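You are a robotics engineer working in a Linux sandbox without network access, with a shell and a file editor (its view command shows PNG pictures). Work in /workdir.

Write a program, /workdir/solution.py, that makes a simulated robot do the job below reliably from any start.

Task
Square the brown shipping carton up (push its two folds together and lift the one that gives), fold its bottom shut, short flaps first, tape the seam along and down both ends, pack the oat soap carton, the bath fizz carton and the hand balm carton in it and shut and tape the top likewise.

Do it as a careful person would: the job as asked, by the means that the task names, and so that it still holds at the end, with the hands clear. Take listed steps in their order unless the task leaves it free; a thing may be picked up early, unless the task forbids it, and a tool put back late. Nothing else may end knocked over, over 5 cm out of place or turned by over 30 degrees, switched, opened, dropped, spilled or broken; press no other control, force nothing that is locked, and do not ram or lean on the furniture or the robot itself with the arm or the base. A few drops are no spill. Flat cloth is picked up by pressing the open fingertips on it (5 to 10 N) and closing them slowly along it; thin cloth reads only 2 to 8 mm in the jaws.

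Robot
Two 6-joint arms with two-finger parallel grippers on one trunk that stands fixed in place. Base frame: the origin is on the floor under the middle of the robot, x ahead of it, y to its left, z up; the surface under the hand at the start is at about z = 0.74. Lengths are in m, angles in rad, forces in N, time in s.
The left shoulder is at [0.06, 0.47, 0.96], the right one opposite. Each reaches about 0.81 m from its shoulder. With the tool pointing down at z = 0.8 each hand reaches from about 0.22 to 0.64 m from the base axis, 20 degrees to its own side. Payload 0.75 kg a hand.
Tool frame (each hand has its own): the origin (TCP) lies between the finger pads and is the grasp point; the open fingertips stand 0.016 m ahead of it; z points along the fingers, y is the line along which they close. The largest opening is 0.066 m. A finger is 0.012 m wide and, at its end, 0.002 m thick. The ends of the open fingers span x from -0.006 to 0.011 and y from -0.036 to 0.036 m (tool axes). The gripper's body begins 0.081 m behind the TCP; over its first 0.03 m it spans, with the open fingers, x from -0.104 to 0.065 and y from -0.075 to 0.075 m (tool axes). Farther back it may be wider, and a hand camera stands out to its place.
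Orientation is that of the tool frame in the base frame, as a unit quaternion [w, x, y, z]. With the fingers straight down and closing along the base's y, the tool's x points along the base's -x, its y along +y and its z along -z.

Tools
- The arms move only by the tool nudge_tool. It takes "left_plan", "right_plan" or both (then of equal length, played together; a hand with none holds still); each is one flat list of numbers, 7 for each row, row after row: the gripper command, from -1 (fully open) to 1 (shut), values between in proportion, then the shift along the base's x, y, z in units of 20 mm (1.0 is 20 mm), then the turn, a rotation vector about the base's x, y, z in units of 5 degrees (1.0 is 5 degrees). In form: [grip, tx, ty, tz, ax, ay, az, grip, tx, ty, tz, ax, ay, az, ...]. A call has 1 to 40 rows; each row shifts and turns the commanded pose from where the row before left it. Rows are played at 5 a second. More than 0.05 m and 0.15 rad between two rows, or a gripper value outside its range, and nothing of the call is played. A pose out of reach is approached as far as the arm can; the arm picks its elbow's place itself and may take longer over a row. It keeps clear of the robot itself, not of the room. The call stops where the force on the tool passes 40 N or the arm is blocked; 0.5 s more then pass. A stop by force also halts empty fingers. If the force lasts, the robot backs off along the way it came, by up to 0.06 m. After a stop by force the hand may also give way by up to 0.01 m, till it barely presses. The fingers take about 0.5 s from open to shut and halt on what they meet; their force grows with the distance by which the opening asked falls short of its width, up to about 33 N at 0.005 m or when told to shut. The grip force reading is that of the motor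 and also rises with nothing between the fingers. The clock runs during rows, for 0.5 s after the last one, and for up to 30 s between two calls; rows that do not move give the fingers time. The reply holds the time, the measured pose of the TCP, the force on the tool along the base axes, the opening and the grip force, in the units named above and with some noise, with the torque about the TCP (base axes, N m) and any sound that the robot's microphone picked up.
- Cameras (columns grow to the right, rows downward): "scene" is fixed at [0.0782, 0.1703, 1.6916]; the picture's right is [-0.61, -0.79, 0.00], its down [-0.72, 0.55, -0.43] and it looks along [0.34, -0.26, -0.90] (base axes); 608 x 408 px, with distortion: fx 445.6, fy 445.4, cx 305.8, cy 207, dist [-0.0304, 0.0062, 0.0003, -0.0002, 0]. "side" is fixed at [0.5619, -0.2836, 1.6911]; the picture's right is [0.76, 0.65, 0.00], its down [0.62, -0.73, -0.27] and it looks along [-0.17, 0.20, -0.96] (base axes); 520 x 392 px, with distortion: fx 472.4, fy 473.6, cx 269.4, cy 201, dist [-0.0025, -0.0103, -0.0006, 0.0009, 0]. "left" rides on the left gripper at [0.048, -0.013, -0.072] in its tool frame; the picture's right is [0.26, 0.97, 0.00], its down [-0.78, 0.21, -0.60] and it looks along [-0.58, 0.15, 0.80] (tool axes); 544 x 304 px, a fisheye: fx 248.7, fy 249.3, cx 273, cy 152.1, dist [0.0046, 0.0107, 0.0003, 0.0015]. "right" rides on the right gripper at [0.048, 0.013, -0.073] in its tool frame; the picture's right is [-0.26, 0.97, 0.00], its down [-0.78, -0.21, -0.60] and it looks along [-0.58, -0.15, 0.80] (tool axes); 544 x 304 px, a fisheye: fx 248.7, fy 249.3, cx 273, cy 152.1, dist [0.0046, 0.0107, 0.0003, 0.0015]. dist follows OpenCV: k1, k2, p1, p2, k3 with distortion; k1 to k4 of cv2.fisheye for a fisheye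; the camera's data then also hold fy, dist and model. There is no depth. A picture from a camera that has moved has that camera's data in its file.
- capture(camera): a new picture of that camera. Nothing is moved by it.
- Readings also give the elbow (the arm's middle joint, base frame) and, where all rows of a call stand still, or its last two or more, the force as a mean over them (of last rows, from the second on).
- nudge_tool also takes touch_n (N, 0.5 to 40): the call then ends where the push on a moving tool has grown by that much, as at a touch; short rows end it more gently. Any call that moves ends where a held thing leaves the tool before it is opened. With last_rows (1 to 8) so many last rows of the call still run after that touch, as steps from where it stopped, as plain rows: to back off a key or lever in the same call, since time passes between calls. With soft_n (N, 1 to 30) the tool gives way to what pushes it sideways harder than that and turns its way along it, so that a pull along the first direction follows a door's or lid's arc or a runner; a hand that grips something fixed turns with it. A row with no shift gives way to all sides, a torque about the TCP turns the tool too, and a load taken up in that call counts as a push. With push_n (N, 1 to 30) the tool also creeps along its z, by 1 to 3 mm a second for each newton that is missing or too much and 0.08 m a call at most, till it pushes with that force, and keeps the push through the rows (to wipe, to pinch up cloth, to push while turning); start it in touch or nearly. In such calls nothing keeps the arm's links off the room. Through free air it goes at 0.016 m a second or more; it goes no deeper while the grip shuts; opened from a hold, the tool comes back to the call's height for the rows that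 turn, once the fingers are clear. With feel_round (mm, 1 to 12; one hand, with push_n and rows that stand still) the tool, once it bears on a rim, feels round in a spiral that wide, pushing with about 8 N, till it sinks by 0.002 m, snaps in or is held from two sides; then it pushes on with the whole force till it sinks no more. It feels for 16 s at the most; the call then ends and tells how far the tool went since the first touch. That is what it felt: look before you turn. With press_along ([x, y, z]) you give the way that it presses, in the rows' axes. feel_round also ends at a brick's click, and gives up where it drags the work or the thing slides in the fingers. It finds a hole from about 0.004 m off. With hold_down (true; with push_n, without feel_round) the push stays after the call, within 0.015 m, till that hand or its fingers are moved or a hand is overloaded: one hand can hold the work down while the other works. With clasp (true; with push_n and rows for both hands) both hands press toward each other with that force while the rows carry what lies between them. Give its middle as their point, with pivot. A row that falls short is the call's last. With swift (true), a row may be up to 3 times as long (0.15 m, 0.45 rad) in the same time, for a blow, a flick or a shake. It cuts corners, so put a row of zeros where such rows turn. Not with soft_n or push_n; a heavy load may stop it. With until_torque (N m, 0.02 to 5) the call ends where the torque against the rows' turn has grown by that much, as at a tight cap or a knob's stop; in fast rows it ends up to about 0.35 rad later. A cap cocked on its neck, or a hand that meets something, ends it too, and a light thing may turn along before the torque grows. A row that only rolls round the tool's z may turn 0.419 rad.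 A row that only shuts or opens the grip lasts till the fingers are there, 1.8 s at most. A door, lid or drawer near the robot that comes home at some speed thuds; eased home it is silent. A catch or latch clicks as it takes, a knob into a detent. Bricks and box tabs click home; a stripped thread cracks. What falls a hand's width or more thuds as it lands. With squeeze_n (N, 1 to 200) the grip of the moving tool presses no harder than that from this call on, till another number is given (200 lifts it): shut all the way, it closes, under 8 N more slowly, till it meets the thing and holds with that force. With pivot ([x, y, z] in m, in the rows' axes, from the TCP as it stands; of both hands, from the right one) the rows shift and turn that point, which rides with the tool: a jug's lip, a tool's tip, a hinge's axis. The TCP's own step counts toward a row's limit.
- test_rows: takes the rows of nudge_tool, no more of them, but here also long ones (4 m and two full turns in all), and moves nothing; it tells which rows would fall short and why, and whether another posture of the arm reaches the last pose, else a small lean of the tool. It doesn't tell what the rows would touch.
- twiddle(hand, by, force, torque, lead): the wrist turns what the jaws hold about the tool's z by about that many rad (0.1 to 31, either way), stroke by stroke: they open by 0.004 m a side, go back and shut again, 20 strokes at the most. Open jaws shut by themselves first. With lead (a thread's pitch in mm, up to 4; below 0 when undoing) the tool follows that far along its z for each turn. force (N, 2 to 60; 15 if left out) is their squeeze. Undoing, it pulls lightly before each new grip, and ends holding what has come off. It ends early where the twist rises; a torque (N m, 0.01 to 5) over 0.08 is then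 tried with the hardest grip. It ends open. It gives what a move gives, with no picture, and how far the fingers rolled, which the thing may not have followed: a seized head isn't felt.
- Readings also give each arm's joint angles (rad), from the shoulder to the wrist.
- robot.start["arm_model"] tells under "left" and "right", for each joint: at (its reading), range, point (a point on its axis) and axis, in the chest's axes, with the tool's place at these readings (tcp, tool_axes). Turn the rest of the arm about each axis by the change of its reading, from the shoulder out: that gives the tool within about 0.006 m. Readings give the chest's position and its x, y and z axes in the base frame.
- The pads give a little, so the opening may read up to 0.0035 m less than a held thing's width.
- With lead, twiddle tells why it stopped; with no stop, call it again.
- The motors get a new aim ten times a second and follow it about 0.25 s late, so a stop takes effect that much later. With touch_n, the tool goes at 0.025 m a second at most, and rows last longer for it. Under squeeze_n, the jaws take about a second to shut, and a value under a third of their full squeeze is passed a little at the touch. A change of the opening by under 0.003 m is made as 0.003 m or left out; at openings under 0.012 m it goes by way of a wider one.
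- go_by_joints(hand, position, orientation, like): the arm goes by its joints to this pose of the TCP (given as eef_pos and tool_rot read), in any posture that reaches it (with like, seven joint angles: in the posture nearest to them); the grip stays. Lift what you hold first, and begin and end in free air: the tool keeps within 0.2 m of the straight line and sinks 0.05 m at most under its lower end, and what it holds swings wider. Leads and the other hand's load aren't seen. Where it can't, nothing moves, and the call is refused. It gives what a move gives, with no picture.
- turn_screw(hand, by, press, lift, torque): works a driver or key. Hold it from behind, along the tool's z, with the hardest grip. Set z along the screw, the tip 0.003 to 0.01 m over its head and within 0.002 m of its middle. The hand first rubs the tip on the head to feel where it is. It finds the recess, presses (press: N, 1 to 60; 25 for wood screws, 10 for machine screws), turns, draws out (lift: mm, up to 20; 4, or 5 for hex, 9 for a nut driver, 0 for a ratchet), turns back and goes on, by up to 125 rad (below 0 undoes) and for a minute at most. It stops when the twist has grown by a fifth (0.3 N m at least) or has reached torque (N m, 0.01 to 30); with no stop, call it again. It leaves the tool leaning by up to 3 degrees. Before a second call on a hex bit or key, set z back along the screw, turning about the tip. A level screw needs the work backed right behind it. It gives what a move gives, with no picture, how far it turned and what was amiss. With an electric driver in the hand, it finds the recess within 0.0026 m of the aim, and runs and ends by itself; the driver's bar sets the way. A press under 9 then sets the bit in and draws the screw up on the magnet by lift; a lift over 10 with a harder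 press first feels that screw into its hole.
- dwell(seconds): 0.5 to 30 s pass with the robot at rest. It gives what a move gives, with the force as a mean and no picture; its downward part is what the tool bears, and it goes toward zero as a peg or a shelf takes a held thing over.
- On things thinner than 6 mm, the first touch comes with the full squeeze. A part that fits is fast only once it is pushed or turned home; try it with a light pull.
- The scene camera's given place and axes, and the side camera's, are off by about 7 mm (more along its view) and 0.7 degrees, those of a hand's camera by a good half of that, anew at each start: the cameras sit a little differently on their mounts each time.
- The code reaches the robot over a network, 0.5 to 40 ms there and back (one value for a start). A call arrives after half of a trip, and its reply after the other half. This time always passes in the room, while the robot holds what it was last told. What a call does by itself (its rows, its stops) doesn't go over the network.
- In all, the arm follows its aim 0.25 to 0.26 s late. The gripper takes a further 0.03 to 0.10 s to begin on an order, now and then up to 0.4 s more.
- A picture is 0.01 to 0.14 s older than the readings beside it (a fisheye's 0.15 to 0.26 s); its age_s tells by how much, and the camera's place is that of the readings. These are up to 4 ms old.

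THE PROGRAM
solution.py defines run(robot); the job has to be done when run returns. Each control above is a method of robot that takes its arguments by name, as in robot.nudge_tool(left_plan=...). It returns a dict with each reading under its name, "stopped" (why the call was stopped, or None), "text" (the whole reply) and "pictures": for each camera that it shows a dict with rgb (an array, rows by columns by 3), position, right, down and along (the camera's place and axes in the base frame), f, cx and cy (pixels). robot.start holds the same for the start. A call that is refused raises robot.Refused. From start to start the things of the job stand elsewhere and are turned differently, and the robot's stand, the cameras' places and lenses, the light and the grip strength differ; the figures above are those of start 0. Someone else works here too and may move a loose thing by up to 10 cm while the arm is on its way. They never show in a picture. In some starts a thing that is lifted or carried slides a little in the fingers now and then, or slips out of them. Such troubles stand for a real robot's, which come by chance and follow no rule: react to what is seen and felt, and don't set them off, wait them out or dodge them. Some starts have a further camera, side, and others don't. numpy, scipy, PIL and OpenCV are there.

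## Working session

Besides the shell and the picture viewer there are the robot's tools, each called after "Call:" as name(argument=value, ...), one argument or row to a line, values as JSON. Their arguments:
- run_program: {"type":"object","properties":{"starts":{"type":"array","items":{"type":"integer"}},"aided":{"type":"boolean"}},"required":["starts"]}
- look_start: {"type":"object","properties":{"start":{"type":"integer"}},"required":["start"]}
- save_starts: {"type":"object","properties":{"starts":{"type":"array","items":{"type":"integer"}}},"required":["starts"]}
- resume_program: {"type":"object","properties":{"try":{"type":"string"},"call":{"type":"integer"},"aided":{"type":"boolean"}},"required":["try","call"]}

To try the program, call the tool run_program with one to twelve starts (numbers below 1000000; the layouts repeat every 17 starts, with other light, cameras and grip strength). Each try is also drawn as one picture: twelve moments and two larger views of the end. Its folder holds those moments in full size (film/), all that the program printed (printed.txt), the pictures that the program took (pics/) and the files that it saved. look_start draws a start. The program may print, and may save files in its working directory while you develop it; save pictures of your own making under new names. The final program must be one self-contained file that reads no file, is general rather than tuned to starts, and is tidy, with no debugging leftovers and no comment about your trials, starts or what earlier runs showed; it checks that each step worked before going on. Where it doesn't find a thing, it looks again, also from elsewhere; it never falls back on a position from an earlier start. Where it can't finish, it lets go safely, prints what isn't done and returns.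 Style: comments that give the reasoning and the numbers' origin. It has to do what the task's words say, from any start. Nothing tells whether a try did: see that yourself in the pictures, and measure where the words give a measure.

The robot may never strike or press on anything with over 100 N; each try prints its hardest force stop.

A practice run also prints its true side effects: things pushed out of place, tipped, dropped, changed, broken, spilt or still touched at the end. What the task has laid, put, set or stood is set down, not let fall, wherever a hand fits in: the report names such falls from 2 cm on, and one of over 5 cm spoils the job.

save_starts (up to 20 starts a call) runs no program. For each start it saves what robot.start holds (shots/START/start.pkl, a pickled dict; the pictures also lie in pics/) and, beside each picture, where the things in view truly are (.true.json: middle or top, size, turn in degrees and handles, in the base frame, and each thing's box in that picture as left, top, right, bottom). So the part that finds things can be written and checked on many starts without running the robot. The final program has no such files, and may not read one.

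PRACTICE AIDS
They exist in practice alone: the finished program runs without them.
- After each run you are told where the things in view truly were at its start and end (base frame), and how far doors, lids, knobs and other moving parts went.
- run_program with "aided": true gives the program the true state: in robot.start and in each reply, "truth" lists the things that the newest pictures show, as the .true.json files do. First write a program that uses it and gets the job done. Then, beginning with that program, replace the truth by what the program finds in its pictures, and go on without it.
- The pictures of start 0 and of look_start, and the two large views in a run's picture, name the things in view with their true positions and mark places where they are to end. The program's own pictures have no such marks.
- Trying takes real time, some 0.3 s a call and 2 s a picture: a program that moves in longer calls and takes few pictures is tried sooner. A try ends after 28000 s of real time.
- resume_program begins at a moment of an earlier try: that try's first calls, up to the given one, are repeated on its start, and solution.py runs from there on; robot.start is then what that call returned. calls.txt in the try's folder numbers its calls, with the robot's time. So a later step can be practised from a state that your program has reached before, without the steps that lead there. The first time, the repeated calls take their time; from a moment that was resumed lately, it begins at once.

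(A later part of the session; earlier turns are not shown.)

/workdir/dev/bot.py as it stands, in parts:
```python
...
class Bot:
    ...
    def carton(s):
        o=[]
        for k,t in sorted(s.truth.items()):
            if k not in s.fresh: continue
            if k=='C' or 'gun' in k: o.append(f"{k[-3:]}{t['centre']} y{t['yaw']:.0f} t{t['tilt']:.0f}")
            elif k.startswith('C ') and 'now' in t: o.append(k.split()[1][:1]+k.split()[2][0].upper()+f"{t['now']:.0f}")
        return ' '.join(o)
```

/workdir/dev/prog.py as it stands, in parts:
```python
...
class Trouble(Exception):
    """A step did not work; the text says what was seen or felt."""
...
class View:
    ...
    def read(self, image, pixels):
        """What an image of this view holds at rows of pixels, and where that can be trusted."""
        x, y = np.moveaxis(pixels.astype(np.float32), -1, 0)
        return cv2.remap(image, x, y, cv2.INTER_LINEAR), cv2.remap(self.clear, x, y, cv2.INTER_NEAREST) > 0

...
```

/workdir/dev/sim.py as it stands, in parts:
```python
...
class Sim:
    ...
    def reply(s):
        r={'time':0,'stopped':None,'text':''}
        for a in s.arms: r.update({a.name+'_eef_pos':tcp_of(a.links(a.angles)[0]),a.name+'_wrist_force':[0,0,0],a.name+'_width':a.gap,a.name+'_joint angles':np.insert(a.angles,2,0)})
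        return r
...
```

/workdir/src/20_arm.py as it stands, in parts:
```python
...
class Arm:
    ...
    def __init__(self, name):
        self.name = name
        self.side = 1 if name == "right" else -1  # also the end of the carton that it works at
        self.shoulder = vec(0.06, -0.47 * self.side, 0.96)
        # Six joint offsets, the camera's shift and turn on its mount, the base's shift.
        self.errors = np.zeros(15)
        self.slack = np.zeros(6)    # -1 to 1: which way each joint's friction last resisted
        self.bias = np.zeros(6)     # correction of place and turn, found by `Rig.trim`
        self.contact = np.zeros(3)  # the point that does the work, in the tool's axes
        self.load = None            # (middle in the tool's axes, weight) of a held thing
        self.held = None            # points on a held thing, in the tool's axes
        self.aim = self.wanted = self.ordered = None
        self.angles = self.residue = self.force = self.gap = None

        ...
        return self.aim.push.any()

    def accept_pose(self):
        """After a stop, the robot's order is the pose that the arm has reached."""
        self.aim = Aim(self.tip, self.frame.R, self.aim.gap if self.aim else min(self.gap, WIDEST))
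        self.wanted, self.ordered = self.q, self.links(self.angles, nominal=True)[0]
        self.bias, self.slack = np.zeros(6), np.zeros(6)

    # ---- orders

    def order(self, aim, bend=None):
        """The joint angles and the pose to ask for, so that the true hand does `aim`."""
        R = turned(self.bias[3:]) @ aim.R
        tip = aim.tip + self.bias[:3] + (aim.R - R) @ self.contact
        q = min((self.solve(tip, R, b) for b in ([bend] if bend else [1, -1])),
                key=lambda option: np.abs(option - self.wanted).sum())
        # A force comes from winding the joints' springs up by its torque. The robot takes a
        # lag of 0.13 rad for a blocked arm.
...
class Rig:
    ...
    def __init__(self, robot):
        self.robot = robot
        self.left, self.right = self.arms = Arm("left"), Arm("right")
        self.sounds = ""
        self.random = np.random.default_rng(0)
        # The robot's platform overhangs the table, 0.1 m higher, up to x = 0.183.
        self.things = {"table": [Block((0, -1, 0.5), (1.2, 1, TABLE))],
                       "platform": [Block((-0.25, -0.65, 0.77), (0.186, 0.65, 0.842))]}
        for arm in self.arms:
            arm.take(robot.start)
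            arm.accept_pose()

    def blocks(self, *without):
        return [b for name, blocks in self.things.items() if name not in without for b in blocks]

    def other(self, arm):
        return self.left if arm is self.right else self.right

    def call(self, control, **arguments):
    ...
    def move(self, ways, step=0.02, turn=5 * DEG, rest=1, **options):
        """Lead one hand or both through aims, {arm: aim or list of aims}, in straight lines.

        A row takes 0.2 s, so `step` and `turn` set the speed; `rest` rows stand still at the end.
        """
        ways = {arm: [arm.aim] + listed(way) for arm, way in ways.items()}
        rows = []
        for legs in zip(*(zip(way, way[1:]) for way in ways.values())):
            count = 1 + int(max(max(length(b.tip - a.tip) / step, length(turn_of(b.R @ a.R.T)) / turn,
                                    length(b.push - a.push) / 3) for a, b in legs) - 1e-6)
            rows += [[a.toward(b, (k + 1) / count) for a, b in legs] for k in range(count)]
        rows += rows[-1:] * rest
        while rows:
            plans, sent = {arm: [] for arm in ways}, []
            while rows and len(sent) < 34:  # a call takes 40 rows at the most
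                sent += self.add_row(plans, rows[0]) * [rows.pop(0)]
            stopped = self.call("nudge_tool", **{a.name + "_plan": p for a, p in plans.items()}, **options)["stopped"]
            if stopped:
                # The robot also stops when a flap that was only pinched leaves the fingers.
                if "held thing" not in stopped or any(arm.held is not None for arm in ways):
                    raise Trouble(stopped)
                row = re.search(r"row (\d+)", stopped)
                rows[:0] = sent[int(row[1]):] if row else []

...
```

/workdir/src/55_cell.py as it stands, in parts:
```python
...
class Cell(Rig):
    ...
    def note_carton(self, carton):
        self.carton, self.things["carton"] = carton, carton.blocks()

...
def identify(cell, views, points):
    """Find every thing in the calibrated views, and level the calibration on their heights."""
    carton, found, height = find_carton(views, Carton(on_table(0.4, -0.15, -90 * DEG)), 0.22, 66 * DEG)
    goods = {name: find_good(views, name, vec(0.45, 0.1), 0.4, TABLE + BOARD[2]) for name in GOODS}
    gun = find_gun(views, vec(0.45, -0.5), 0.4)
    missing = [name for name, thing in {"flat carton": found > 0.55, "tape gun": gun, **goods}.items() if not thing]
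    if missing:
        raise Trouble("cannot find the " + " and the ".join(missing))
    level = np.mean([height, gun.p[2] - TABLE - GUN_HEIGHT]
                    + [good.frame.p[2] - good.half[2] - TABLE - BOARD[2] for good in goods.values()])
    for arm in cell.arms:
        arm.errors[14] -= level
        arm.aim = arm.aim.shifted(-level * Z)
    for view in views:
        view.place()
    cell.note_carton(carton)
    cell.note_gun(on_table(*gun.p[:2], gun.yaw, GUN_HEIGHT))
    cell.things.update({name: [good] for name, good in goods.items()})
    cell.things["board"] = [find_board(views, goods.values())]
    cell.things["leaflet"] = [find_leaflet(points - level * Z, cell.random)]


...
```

```bash
cd /workdir; cat solution.py; cat build.py
```

```text
import sys; sys.path.insert(0,'/workdir/dev')
from hooks import *
def run(robot):
    cell=resume(robot,'062','turned'); cell.sealed=['bottom up']; cell.packed=[]
    S['goods']=1
    steps(cell)
#!/usr/bin/env python3
"""build.py final -> solution.py = src/*.py ; build.py -> only dev/prog.py"""
import glob,sys
s='\n\n\n'.join(open(f).read().strip('\n') for f in sorted(glob.glob('/workdir/src/*.py')))+'\n'
open('/workdir/dev/prog.py','w').write(s)
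if sys.argv[1:]==['final']: open('/workdir/solution.py','w').write(s)
```

```bash
cd /workdir && grep -n "" runs/063*/log.txt | sed -n '/#68[0-9]/,/#710/p' | grep -v " go \|init" | cut -c1-190 | head -60
```

```text
326:   grip [49.0 3.4 1.3 0.6]
327:#684 nu run_tape:1748 t977 r[0.479 -0.246 0.981] e[0 2 3][0 -0 -0] F[-0 -0 -3] w22 
328:#685 nu run_tape:1749 t978 r[0.479 -0.247 0.977] e[0 0 -1][-0 -0 0] F[0 -0 -4] w22 
329:#686 nu run_tape:1751 t980 r[0.462 -0.225 0.974] e[-8 7 -4][0 1 1] F[6 -2 -4] w22  heard: rip
330:#687 nu run_tape:1752 t983 r[0.461 -0.223 1.020] e[-8 10 -2][1 1 1] F[3 -2 -7] w22  heard: snap, rip, rip
331:#688 nu run_tape:1754 t985 r[0.463 -0.225 1.041] e[-7 10 -0][1 1 -0] F[1 -0 -6] w22 
332:#689 nu run_tape:1755 t987 r[0.455 -0.215 1.040] e[-2 4 -1][1 1 -0] F[3 0 -4] w22 
333:#690 nu run_tape:1755 t988 r[0.457 -0.219 1.040] e[0 1 -1][1 1 -0] F[3 1 -4] w22 
334:#691 nu run_tape:1756 t989 r[0.458 -0.220 1.040] e[4 -3 0][0 0 -1] F[1 0 10] w22  heard: rip
335:#692 nu bear:457 t990 r[0.456 -0.220 1.039] e[-0 -5 -0][-0 1 -0] F[1 -0 2] w22 
336:#693 nu run_tape:1758 t994 r[0.419 -0.175 1.039] e[-3 -1 0][0 1 -0] F[1 -1 2] w22  heard: rip, rip
337:#694 nu run_tape:1759 t996 l[0.326 -0.089 0.882] e[-4 -1 -4][1 0 -0] F[0 0 -1] w66 
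338:#695 nu run_tape:1761 t999 l[0.445 -0.034 0.905] e[3 2 1][0 -0 0] F[-2 1 0] w66 
339:#696 nu run_tape:1764 t1003 r[0.375 -0.119 1.040] e[-3 1 0][1 1 -0] F[-1 -3 4] w22  heard: rip, rip
340:#697 nu run_tape:1764 t1007 r[0.326 -0.060 1.039] e[-6 1 0][1 1 0] F[0 -3 3] w22  heard: rip, rip
341:#698 nu run_tape:1765 t1014 r[0.235 0.052 1.003] e[-3 -3 0][0 1 1] F[-1 -4 4] w22  heard: rip
342:#699 nu run_tape:1765 t1015 r[0.234 0.055 1.000] e[-2 -3 -1][0 1 0] F[-1 -4 2] w22 
343:#700 nu run_tape:1767 t1020 l[0.391 -0.093 0.851] e[0 -3 4][-0 0 1] F[1 -1 23] w66 
344:#701 nu bear:457 t1021 l[0.390 -0.090 0.851] e[-1 -0 4][0 -0 -0] F[-3 3 17] w66 
345:#702 nu run_tape:1769 t1023 r[0.224 0.068 0.999] e[-2 -4 -1][0 1 0] F[0 -6 2] w22  heard: rip
346:#703 nu run_tape:1770 t1024 r[0.211 0.081 1.001] e[-4 -1 1][1 1 0] F[1 -6 -6] w22 
347:#704 nu run_tape:1771 t1026 r[0.213 0.080 0.977] e[-2 -1 -1][1 1 0] F[-0 -3 -4] w22 
348:#705 nu run_tape:1772 t1029 r[0.224 0.074 0.942] e[7 -11 1][-1 0 -1] F[-3 1 -3] w23  heard: rip, rip, snap, rip
349:#706 nu run_tape:1777 t1030 r[0.227 0.069 0.937] e[5 -12 -7][-2 0 -1] F[-2 9 -5] w23  heard: snap
350:#707 nu run_tape:1782 t1035 r[0.235 0.059 1.074] e[4 -5 -4][-1 -0 0] F[1 3 -6] w23 
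351:#708 nu run_tape:1783 t1038 l[0.389 -0.090 0.891] e[-1 0 -5][1 1 -0] F[0 -1 -2] w66 
352:DID run_tape
353:MARK 708 call 708
```

```bash
cd /workdir && cat dev/sites.py dev/lay2.py dev/sim.py dev/ld.py
```

```text
exec(open('/workdir/dev/ld.py').read())
from lay2 import *
def mock_bring(cell,needs,means=clasping,least=.15,tag=''):
    o=''
    for _ in range(5):
        now=cell.ease(needs,cell.carton.frame)
        site,best=choose_site(cell,needs,means) if now<.55 else (None,0)
        if now>max(least,.6*best) or best<least: break
        cell.note_carton(cell.carton.but(frame=site)); o+='>'
    e=cell.ease(needs,cell.carton.frame)
    print(f' {tag}{o}{fs(cell.carton.frame)} {e:.2f}',why(cell,needs,cell.carton.frame) if e<.5 else '',f'[best {best:.2f}]' if e<least else '',end='',flush=True); return e>least
for i in map(int,sys.argv[1:]):
    cell=setup(i); print(i,end=':'); t=time.time()
    n=squaring_needs(cell)
    if not mock_bring(cell,n,dragging,.4,'sq'):
        mock_bring(cell,Needs(clasping(cell,cell.carton.frame),Carton(BASE).outline(),n.usual),dragging,tag='dr'); mock_bring(cell,n,tag='sq')
    cell.note_carton(Carton(cell.carton.frame,'lying',skew=5*DEG)); mock_bring(cell,rolling(cell),tag='roll')
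    cell.note_carton(Carton(cell.carton.frame@Frame(vec(.007,-.02,0),np.eye(3)),'bottom up')); mock_bring(cell,closing_needs(cell),tag='close')
    cell.note_carton(cell.carton.but(flaps=SHUT)); mock_bring(cell,rolling(cell),tag='turn')
    cell.note_carton(Carton(cell.carton.frame,'upright')); mock_bring(cell,closing_needs(cell),tag='close')
    print(f' {time.time()-t:.0f}s')
import pickle
from prog import *
from sim import Sim
DB=pickle.load(open('/workdir/dev/layouts.pk','rb'))
def setup(i):
    cell=Cell(Sim()); things,cell.carton,cell.gun=DB[i]; cell.things={**things,'platform':cell.things['platform']}; cell.note_carton(Carton(cell.carton.frame)); return cell
"""a robot that does just what it is told (for dry runs)"""
from prog import *
class Sim:
    class Refused(Exception): pass
    def __init__(s,rig=None):
        s.arms=[Arm('left'),Arm('right')]; s.gap={}
        for i,a in enumerate(s.arms):
            a.angles=rig.arms[i].angles.copy() if rig else a.solve(vec(.33,-.15*a.side,1.),DOWN); a.ordered=rig.arms[i].ordered if rig else a.links(a.angles)[0]; a.gap=rig.arms[i].gap if rig else .066
        s.start=s.reply()
    def reply(s):
        r={'time':0,'stopped':None,'text':''}
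        for a in s.arms: r.update({a.name+'_eef_pos':tcp_of(a.links(a.angles)[0]),a.name+'_wrist_force':[0,0,0],a.name+'_width':a.gap,a.name+'_joint angles':np.insert(a.angles,2,0)})
        return r
    def nudge_tool(s,**k):
        for a in s.arms:
            rows=np.reshape(k.get(a.name+'_plan',[]),(-1,7)); assert len(rows)<=40
            for row in rows:
                assert length(row[1:4])*.02<.05 and length(row[4:])*5*DEG<.15,row
                R=turned(row[4:]*5*DEG)@a.ordered.R; a.ordered=Frame(tcp_of(a.ordered)+row[1:4]*.02+.016*R[:,2],R); a.gap=(1-row[0])*.033
                a.angles=min((a.solve(a.ordered.p,R,b) for b in (1,-1)),key=lambda q:np.abs(q-a.angles).sum())
        return s.reply()
    def dwell(s,**k): return s.reply()
    def go_by_joints(s,hand,position,orientation,like):
        a=s.arms[hand=='right']; a.angles=np.delete(like,2); a.ordered=a.links(a.angles)[0]; return s.reply()
    def capture(s,camera): return dict(s.reply(),pictures={camera:dict(rgb=np.zeros((304,544,3),np.uint8),f=249,fy=249,cx=273,cy=152,dist=[0]*4)})
import sys,os; sys.path.insert(0,'/workdir/dev'); os.makedirs('/tmp/dry',exist_ok=True); os.chdir('/tmp/dry')
from hooks import *
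import glob
def rundirs(r): return sorted(glob.glob(f'/workdir/runs/{r}*'))
def last(): return sorted(glob.glob('/workdir/runs/*'),key=os.path.getmtime)[-1]
def load(d,name='survey'): return pickle.load(open(f'{d}/mark_{name}.pk','rb'))[0]
def views_of(d,lo=0,hi=9999): return [pickle.load(open(p,'rb')) for p in sorted(glob.glob(d+'/v0*.pkl')) if lo<=int(p.split('/')[-1][1:5])<=hi]
def truth_of(views): return {k:t for v in views for k,t in v.truth.items()}
def sheet(ims,cols,scale=1,name='/workdir/v/m.png'):
    ims=[cv2.resize(i,None,fx=scale,fy=scale,interpolation=cv2.INTER_AREA if scale<1 else cv2.INTER_CUBIC) for i in ims]
    H=max(i.shape[0] for i in ims);W=max(i.shape[1] for i in ims)
    ims=[cv2.copyMakeBorder(i,0,H-i.shape[0],0,W-i.shape[1],0) for i in ims]
    while len(ims)%cols: ims.append(np.zeros_like(ims[0]))
    cv2.imwrite(name,np.vstack([np.hstack(ims[i:i+cols]) for i in range(0,len(ims),cols)]))
def bgr(v,label=None):
    im=v.rgb[...,::-1].copy()
    if label is not None: cv2.putText(im,str(label),(4,16),0,.55,(0,255,255),1)
    return im
def survey_data():
    for d in rundirs('042')+rundirs('043'):
        rig,views,P=load(d)
        for v in views: v.develop()
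        yield d.split('start')[-1],rig,views,P,truth_of(views)
def fr(t): return Frame(vec(*t['centre']),Rz(t['yaw']*DEG))
def draw(v,shape,scale=1.5,im=None,col=(0,0,255),behind=()):
    if im is None: im=cv2.resize(v.rgb[...,::-1],None,fx=scale,fy=scale,interpolation=cv2.INTER_CUBIC)
    P=points_on(shape,*stations(shape,.005))[0]
    P=P[~hidden(v.eye.p,P,np.array([*shape,*behind]))&(v.eye.local(P)[:,2]>.02)]
    for u in v.pixels(P): cv2.circle(im,tuple(int(round(c*16)) for c in (u+.5)*scale-.5),12,col,-1,cv2.LINE_AA,4)
    return im
def why(cell,needs,site):
    o=[]
    for n_,way in enumerate(needs.ways):
        arm=way.arm; e,style,b=cell.judge(way,site); aims=[a.within(site,*style) for a in way.aims]
        room,b=arm.best_bend(aims); q=np.array([arm.solve(a.tip,a.R,b) for a in aims])-arm.errors[:6]
        m=np.minimum(q-LOWEST,HIGHEST-q); m[:,4]=np.minimum(m[:,4],abs(q[:,4])); k,j=np.unravel_index(m.argmin(),m.shape)
        w=[(room/10/DEG,f'{arm.name[0]}{n_}.{k}q{j+1}')]
        for k,a in enumerate(aims):
            P=arm.shape(arm.solve(a.tip,a.R,b),a.gap,bare=.03)
            w+=[(clearance(P,B)/.015,f'{arm.name[0]}{n_}.{k}-{n[:5]}') for n,B in cell.things.items() if n not in way.touches]
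        o.append(min(w))
    o+=[(clearance(site.world(needs.swept),B)/.015,f'C-{n[:5]}') for n,B in cell.things.items() if n not in ('carton','table')]
    return ' '.join(f'{n}:{e:.1f}' for e,n in sorted(o)[:3] if e<1) or 'ok'
def fs(F): return f'({F.p[0]*1e3:.0f} {F.p[1]*1e3:.0f} {F.yaw/DEG:.0f})'
def plan_view(cell,extra=(),name='/workdir/v/m.png',ret=False):
    im=np.full((600,900,3),255,np.uint8); px=lambda p:(int(350-p[1]*700),int(600-p[0]*700))
    for n,B in cell.things.items():
        if n=='table': continue
        for b in B:
            for p in b.skin(.01):
                if p[2]>.735: cv2.circle(im,px(p),0,(0,0,0) if p[2]<.77 else(190,190,190),-1)
    for P,col in extra:
        for p in P: cv2.circle(im,px(p),1,col,-1)
    if ret: return im
    cv2.imwrite(name,im)
```

```bash
cd /workdir && python - <<'EOF'
import re
def sub(path,old,new,n=1):
    s=open(path).read(); assert s.count(old)>=1,(path,old); assert n!=1 or s.count(old)==1,(path,old,s.count(old)); open(path,'w').write(s.replace(old,new))
# ---- arm: lost grip, put_back
sub('src/20_arm.py','''        self.held = None            # points on a held thing, in the tool's axes
''','''        self.held = None            # points on a held thing, in the tool's axes
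        self.put_back = None        # a function that takes that thing back to where it lay
''')
sub('src/20_arm.py','''    # ---- orders
''','''    def forget_held(self):
        self.contact, self.load, self.held, self.put_back = np.zeros(3), None, None, None

    # ---- orders
''')
sub('src/20_arm.py','''                arm.accept_pose()
        return reply
''','''                arm.accept_pose()
        for arm in self.arms:
            # Nothing that is carried is under 19 mm thick.
            if arm.held is not None and (arm.gap < 0.012 or "held thing" in (reply["stopped"] or "") and arm.name + "_plan" in arguments):
                arm.forget_held()
                raise Trouble(f"the {arm.name} hand lost what it held")
        return reply
''')
sub('src/20_arm.py','''                if "held thing" not in stopped or any(arm.held is not None for arm in ways):
''','''                if "held thing" not in stopped:
''')
# ---- stand_by: only two views refine
sub('src/55_cell.py','''        cell.note_carton(carton)
        stance.site = carton.frame
        return stance
''','''        if len(views) > 1:
            cell.note_carton(carton)
            stance.site = carton.frame
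        return stance
''')
EOF
grep -n "stopped" dev/bot.py | head -5; grep -h "held thing" runs/06*/log.txt runs/055*/log.txt | cut -c1-260 | head -5; python - <<'EOF'
import pickle,glob
print(open(sorted(glob.glob('/workdir/runs/063*/calls.txt'))[0]).read()[-600:])
EOF
```

```text
60:            s.take(r); why=r['stopped'] or ''
96:        s.take(r); s.cmd[h]=(A(p,float),R.copy()); s.raw[h]=(pr,Rr); s.bias[h]=np.zeros(6); s.log(f'#{s.n} J {tag} t{s.t:.0f}',s.state(h),r['stopped'] or '')
#509 nu stow:1928 t721 r[0.382 -0.158 0.815] e[-11 1 -175][-2 1 1] F[-0 0 -2] w59 stopped in row 5 (right hand): the held thing left the tool; the commanded pose is now the measured one
TROUBLE stopped in row 5 (right hand): the held thing left the tool; the commanded pose is now the measured one
#611 nu tuck:1591 t871 l[0.293 -0.036 0.795] e[-0 -0 -0][0 0 0] F[-2 4 4] w35 | r[0.412 -0.190 0.794] e[-0 -0 -0][0 0 0] F[-0 -0 0] w35 stopped in row 4 (left hand): the held thing left the tool; the commanded pose is now the measured one
#612 nu tuck:1591 t873 l[0.294 -0.037 0.796] e[-0 -0 -0][0 0 0] F[-1 1 -3] w27 | r[0.419 -0.196 0.794] e[-0 -0 -0][0 0 0] F[-0 -1 -2] w28 stopped in row 4 (left hand): the held thing left the tool; the commanded pose is now the measured one
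#192 nu tuck:1517 t258 l[0.271 -0.077 0.871] e[7 0 6][-1 -0 0] F[-0 2 -1] w35 | r[0.429 -0.191 0.866] e[2 -2 0][0 0 -0] F[-1 -1 -1] w34 stopped in row 4 (right hand): the held thing left the tool; the commanded pose is now the measured one
712 1045.6 s go_by_joints
713 1047.8 s go_by_joints
714 1048.9 s nudge_tool
715 1051.7 s nudge_tool
716 1055.0 s nudge_tool
717 1057.2 s nudge_tool
718 1059.5 s nudge_tool
719 1060.9 s go_by_joints
720 1062.1 s nudge_tool
721 1062.1 s capture
722 1063.1 s nudge_tool
723 1064.7 s go_by_joints
724 1065.8 s nudge_tool
725 1065.8 s capture
726 1067.7 s go_by_joints
727 1068.8 s nudge_tool
728 1068.8 s capture
729 1069.7 s go_by_joints
730 1070.9 s nudge_tool
731 1070.9 s capture
732 1070.9 s capture
733 1072.3 s go_by_joints
734 1073.7 s go_by_joints
735 1076.0 s go_by_joints
736 1076.0 s capture
```

```bash
cd /workdir && grep -n "forget_held\|put_back\|held thing\|len(views) > 1" src/*.py && grep -B6 -A2 "^#509" runs/06*/log.txt | cut -c1-220 | head -24
```

```text
src/20_arm.py:81:        self.load = None            # (middle in the tool's axes, weight) of a held thing
src/20_arm.py:82:        self.held = None            # points on a held thing, in the tool's axes
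src/20_arm.py:83:        self.put_back = None        # a function that takes that thing back to where it lay
src/20_arm.py:186:    def forget_held(self):
src/20_arm.py:187:        self.contact, self.load, self.held, self.put_back = np.zeros(3), None, None, None
src/20_arm.py:261:            if arm.held is not None and (arm.gap < 0.012 or "held thing" in (reply["stopped"] or "") and arm.name + "_plan" in arguments):
src/20_arm.py:262:                arm.forget_held()
src/20_arm.py:285:                if "held thing" not in stopped:
src/55_cell.py:188:        if len(views) > 1:
runs/062_start8/log.txt-#503 ca init:43 t709   C[0.424, -0.131, 0.792] y-85 t90 bB90 bT1 bW92 fB90 fT0 lB90 lT-0 lW88 rB91 rT0 rW88 bath[0.368, -0.167, 0.977] y5 t0 hand[0.545, 0.334, 0.765] y-52 t0 oat [0.373, -0.114, 0
runs/062_start8/log.txt-#504 nu stow:1925 t710 r[0.392 -0.159 0.955] e[-0 -1 -0][0 0 -0] F[0 1 -1] w48 
runs/062_start8/log.txt-#505 nu stow:1925 t716 r[0.399 -0.158 0.791] e[6 0 8][1 -1 -1] F[1 -2 12] w51 
runs/062_start8/log.txt-#506 nu stow:1926 t717 r[0.397 -0.159 0.785] e[4 -0 2][0 -0 -0] F[1 -3 14] w55 
runs/062_start8/log.txt-#507 nu stow:1926 t718 r[0.397 -0.160 0.784] e[4 -1 1][0 -0 -0] F[3 -2 13] w56 
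runs/062_start8/log.txt-#508 nu put_down:1891 t720 r[0.392 -0.160 0.780] e[-1 -1 -3][0 0 -0] F[4 -1 9] w62 
runs/062_start8/log.txt:#509 nu stow:1928 t721 r[0.382 -0.158 0.815] e[-11 1 -175][-2 1 1] F[-0 0 -2] w59 stopped in row 5 (right hand): the held thing left the tool; the commanded pose is now the measured one
runs/062_start8/log.txt-TROUBLE stopped in row 5 (right hand): the held thing left the tool; the commanded pose is now the measured one
--
runs/063_start8/log.txt-#503 nu stow:1943 t721 r[0.388 -0.156 0.783] e[-1 0 4][0 -0 -0] F[-1 -1 -1] w48 
runs/063_start8/log.txt-#504 nu put_down:1909 t722 r[0.388 -0.155 0.783] e[-0 1 4][1 -0 -0] F[-1 -2 0] w60 
runs/063_start8/log.txt-#505 nu stow:1945 t727 r[0.376 -0.152 0.982] e[-1 0 2][0 -0 0] F[0 -0 -1] w60 
runs/063_start8/log.txt-#506 nu look:1189 t728 r[0.376 -0.151 0.985] e[-0 1 5][0 -0 -0] F[-0 -0 -2] w66 
runs/063_start8/log.txt-#507 go look:1189 t730 r[0.326 -0.114 0.986] e[0 0 -1][-0 -0 0] F[0 -1 -1] w66 
runs/063_start8/log.txt-#508 nu init:43 t731 r[0.326 -0.114 0.987] e[0 1 -0][-0 -0 0] F[0 0 -2] w66 
runs/063_start8/log.txt:#509 ca init:43 t731   C[0.424, -0.129, 0.792] y-85 t90 bB90 bT1 bW92 fB90 fT0 lB90 lT-1 lW88 rB90 rT0 rW88 bath[0.365, -0.161, 0.766] y4 t6 hand[0.545, 0.334, 0.765] y-52 t0 oat [0.369, -0.108, 0
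runs/063_start8/log.txt-#510 ca peek:47 t731   C[0.424, -0.129, 0.792] y-85 t90 bB90 bT1 bW92 fB90 fT0 lB90 lT-1 lW88 rB90 rT0 rW88 bath[0.365, -0.161, 0.766] y4 t6 hand[0.545, 0.334, 0.765] y-52 t0 oat [0.369, -0.108, 0
runs/063_start8/log.txt-MARK 510 call 510
```

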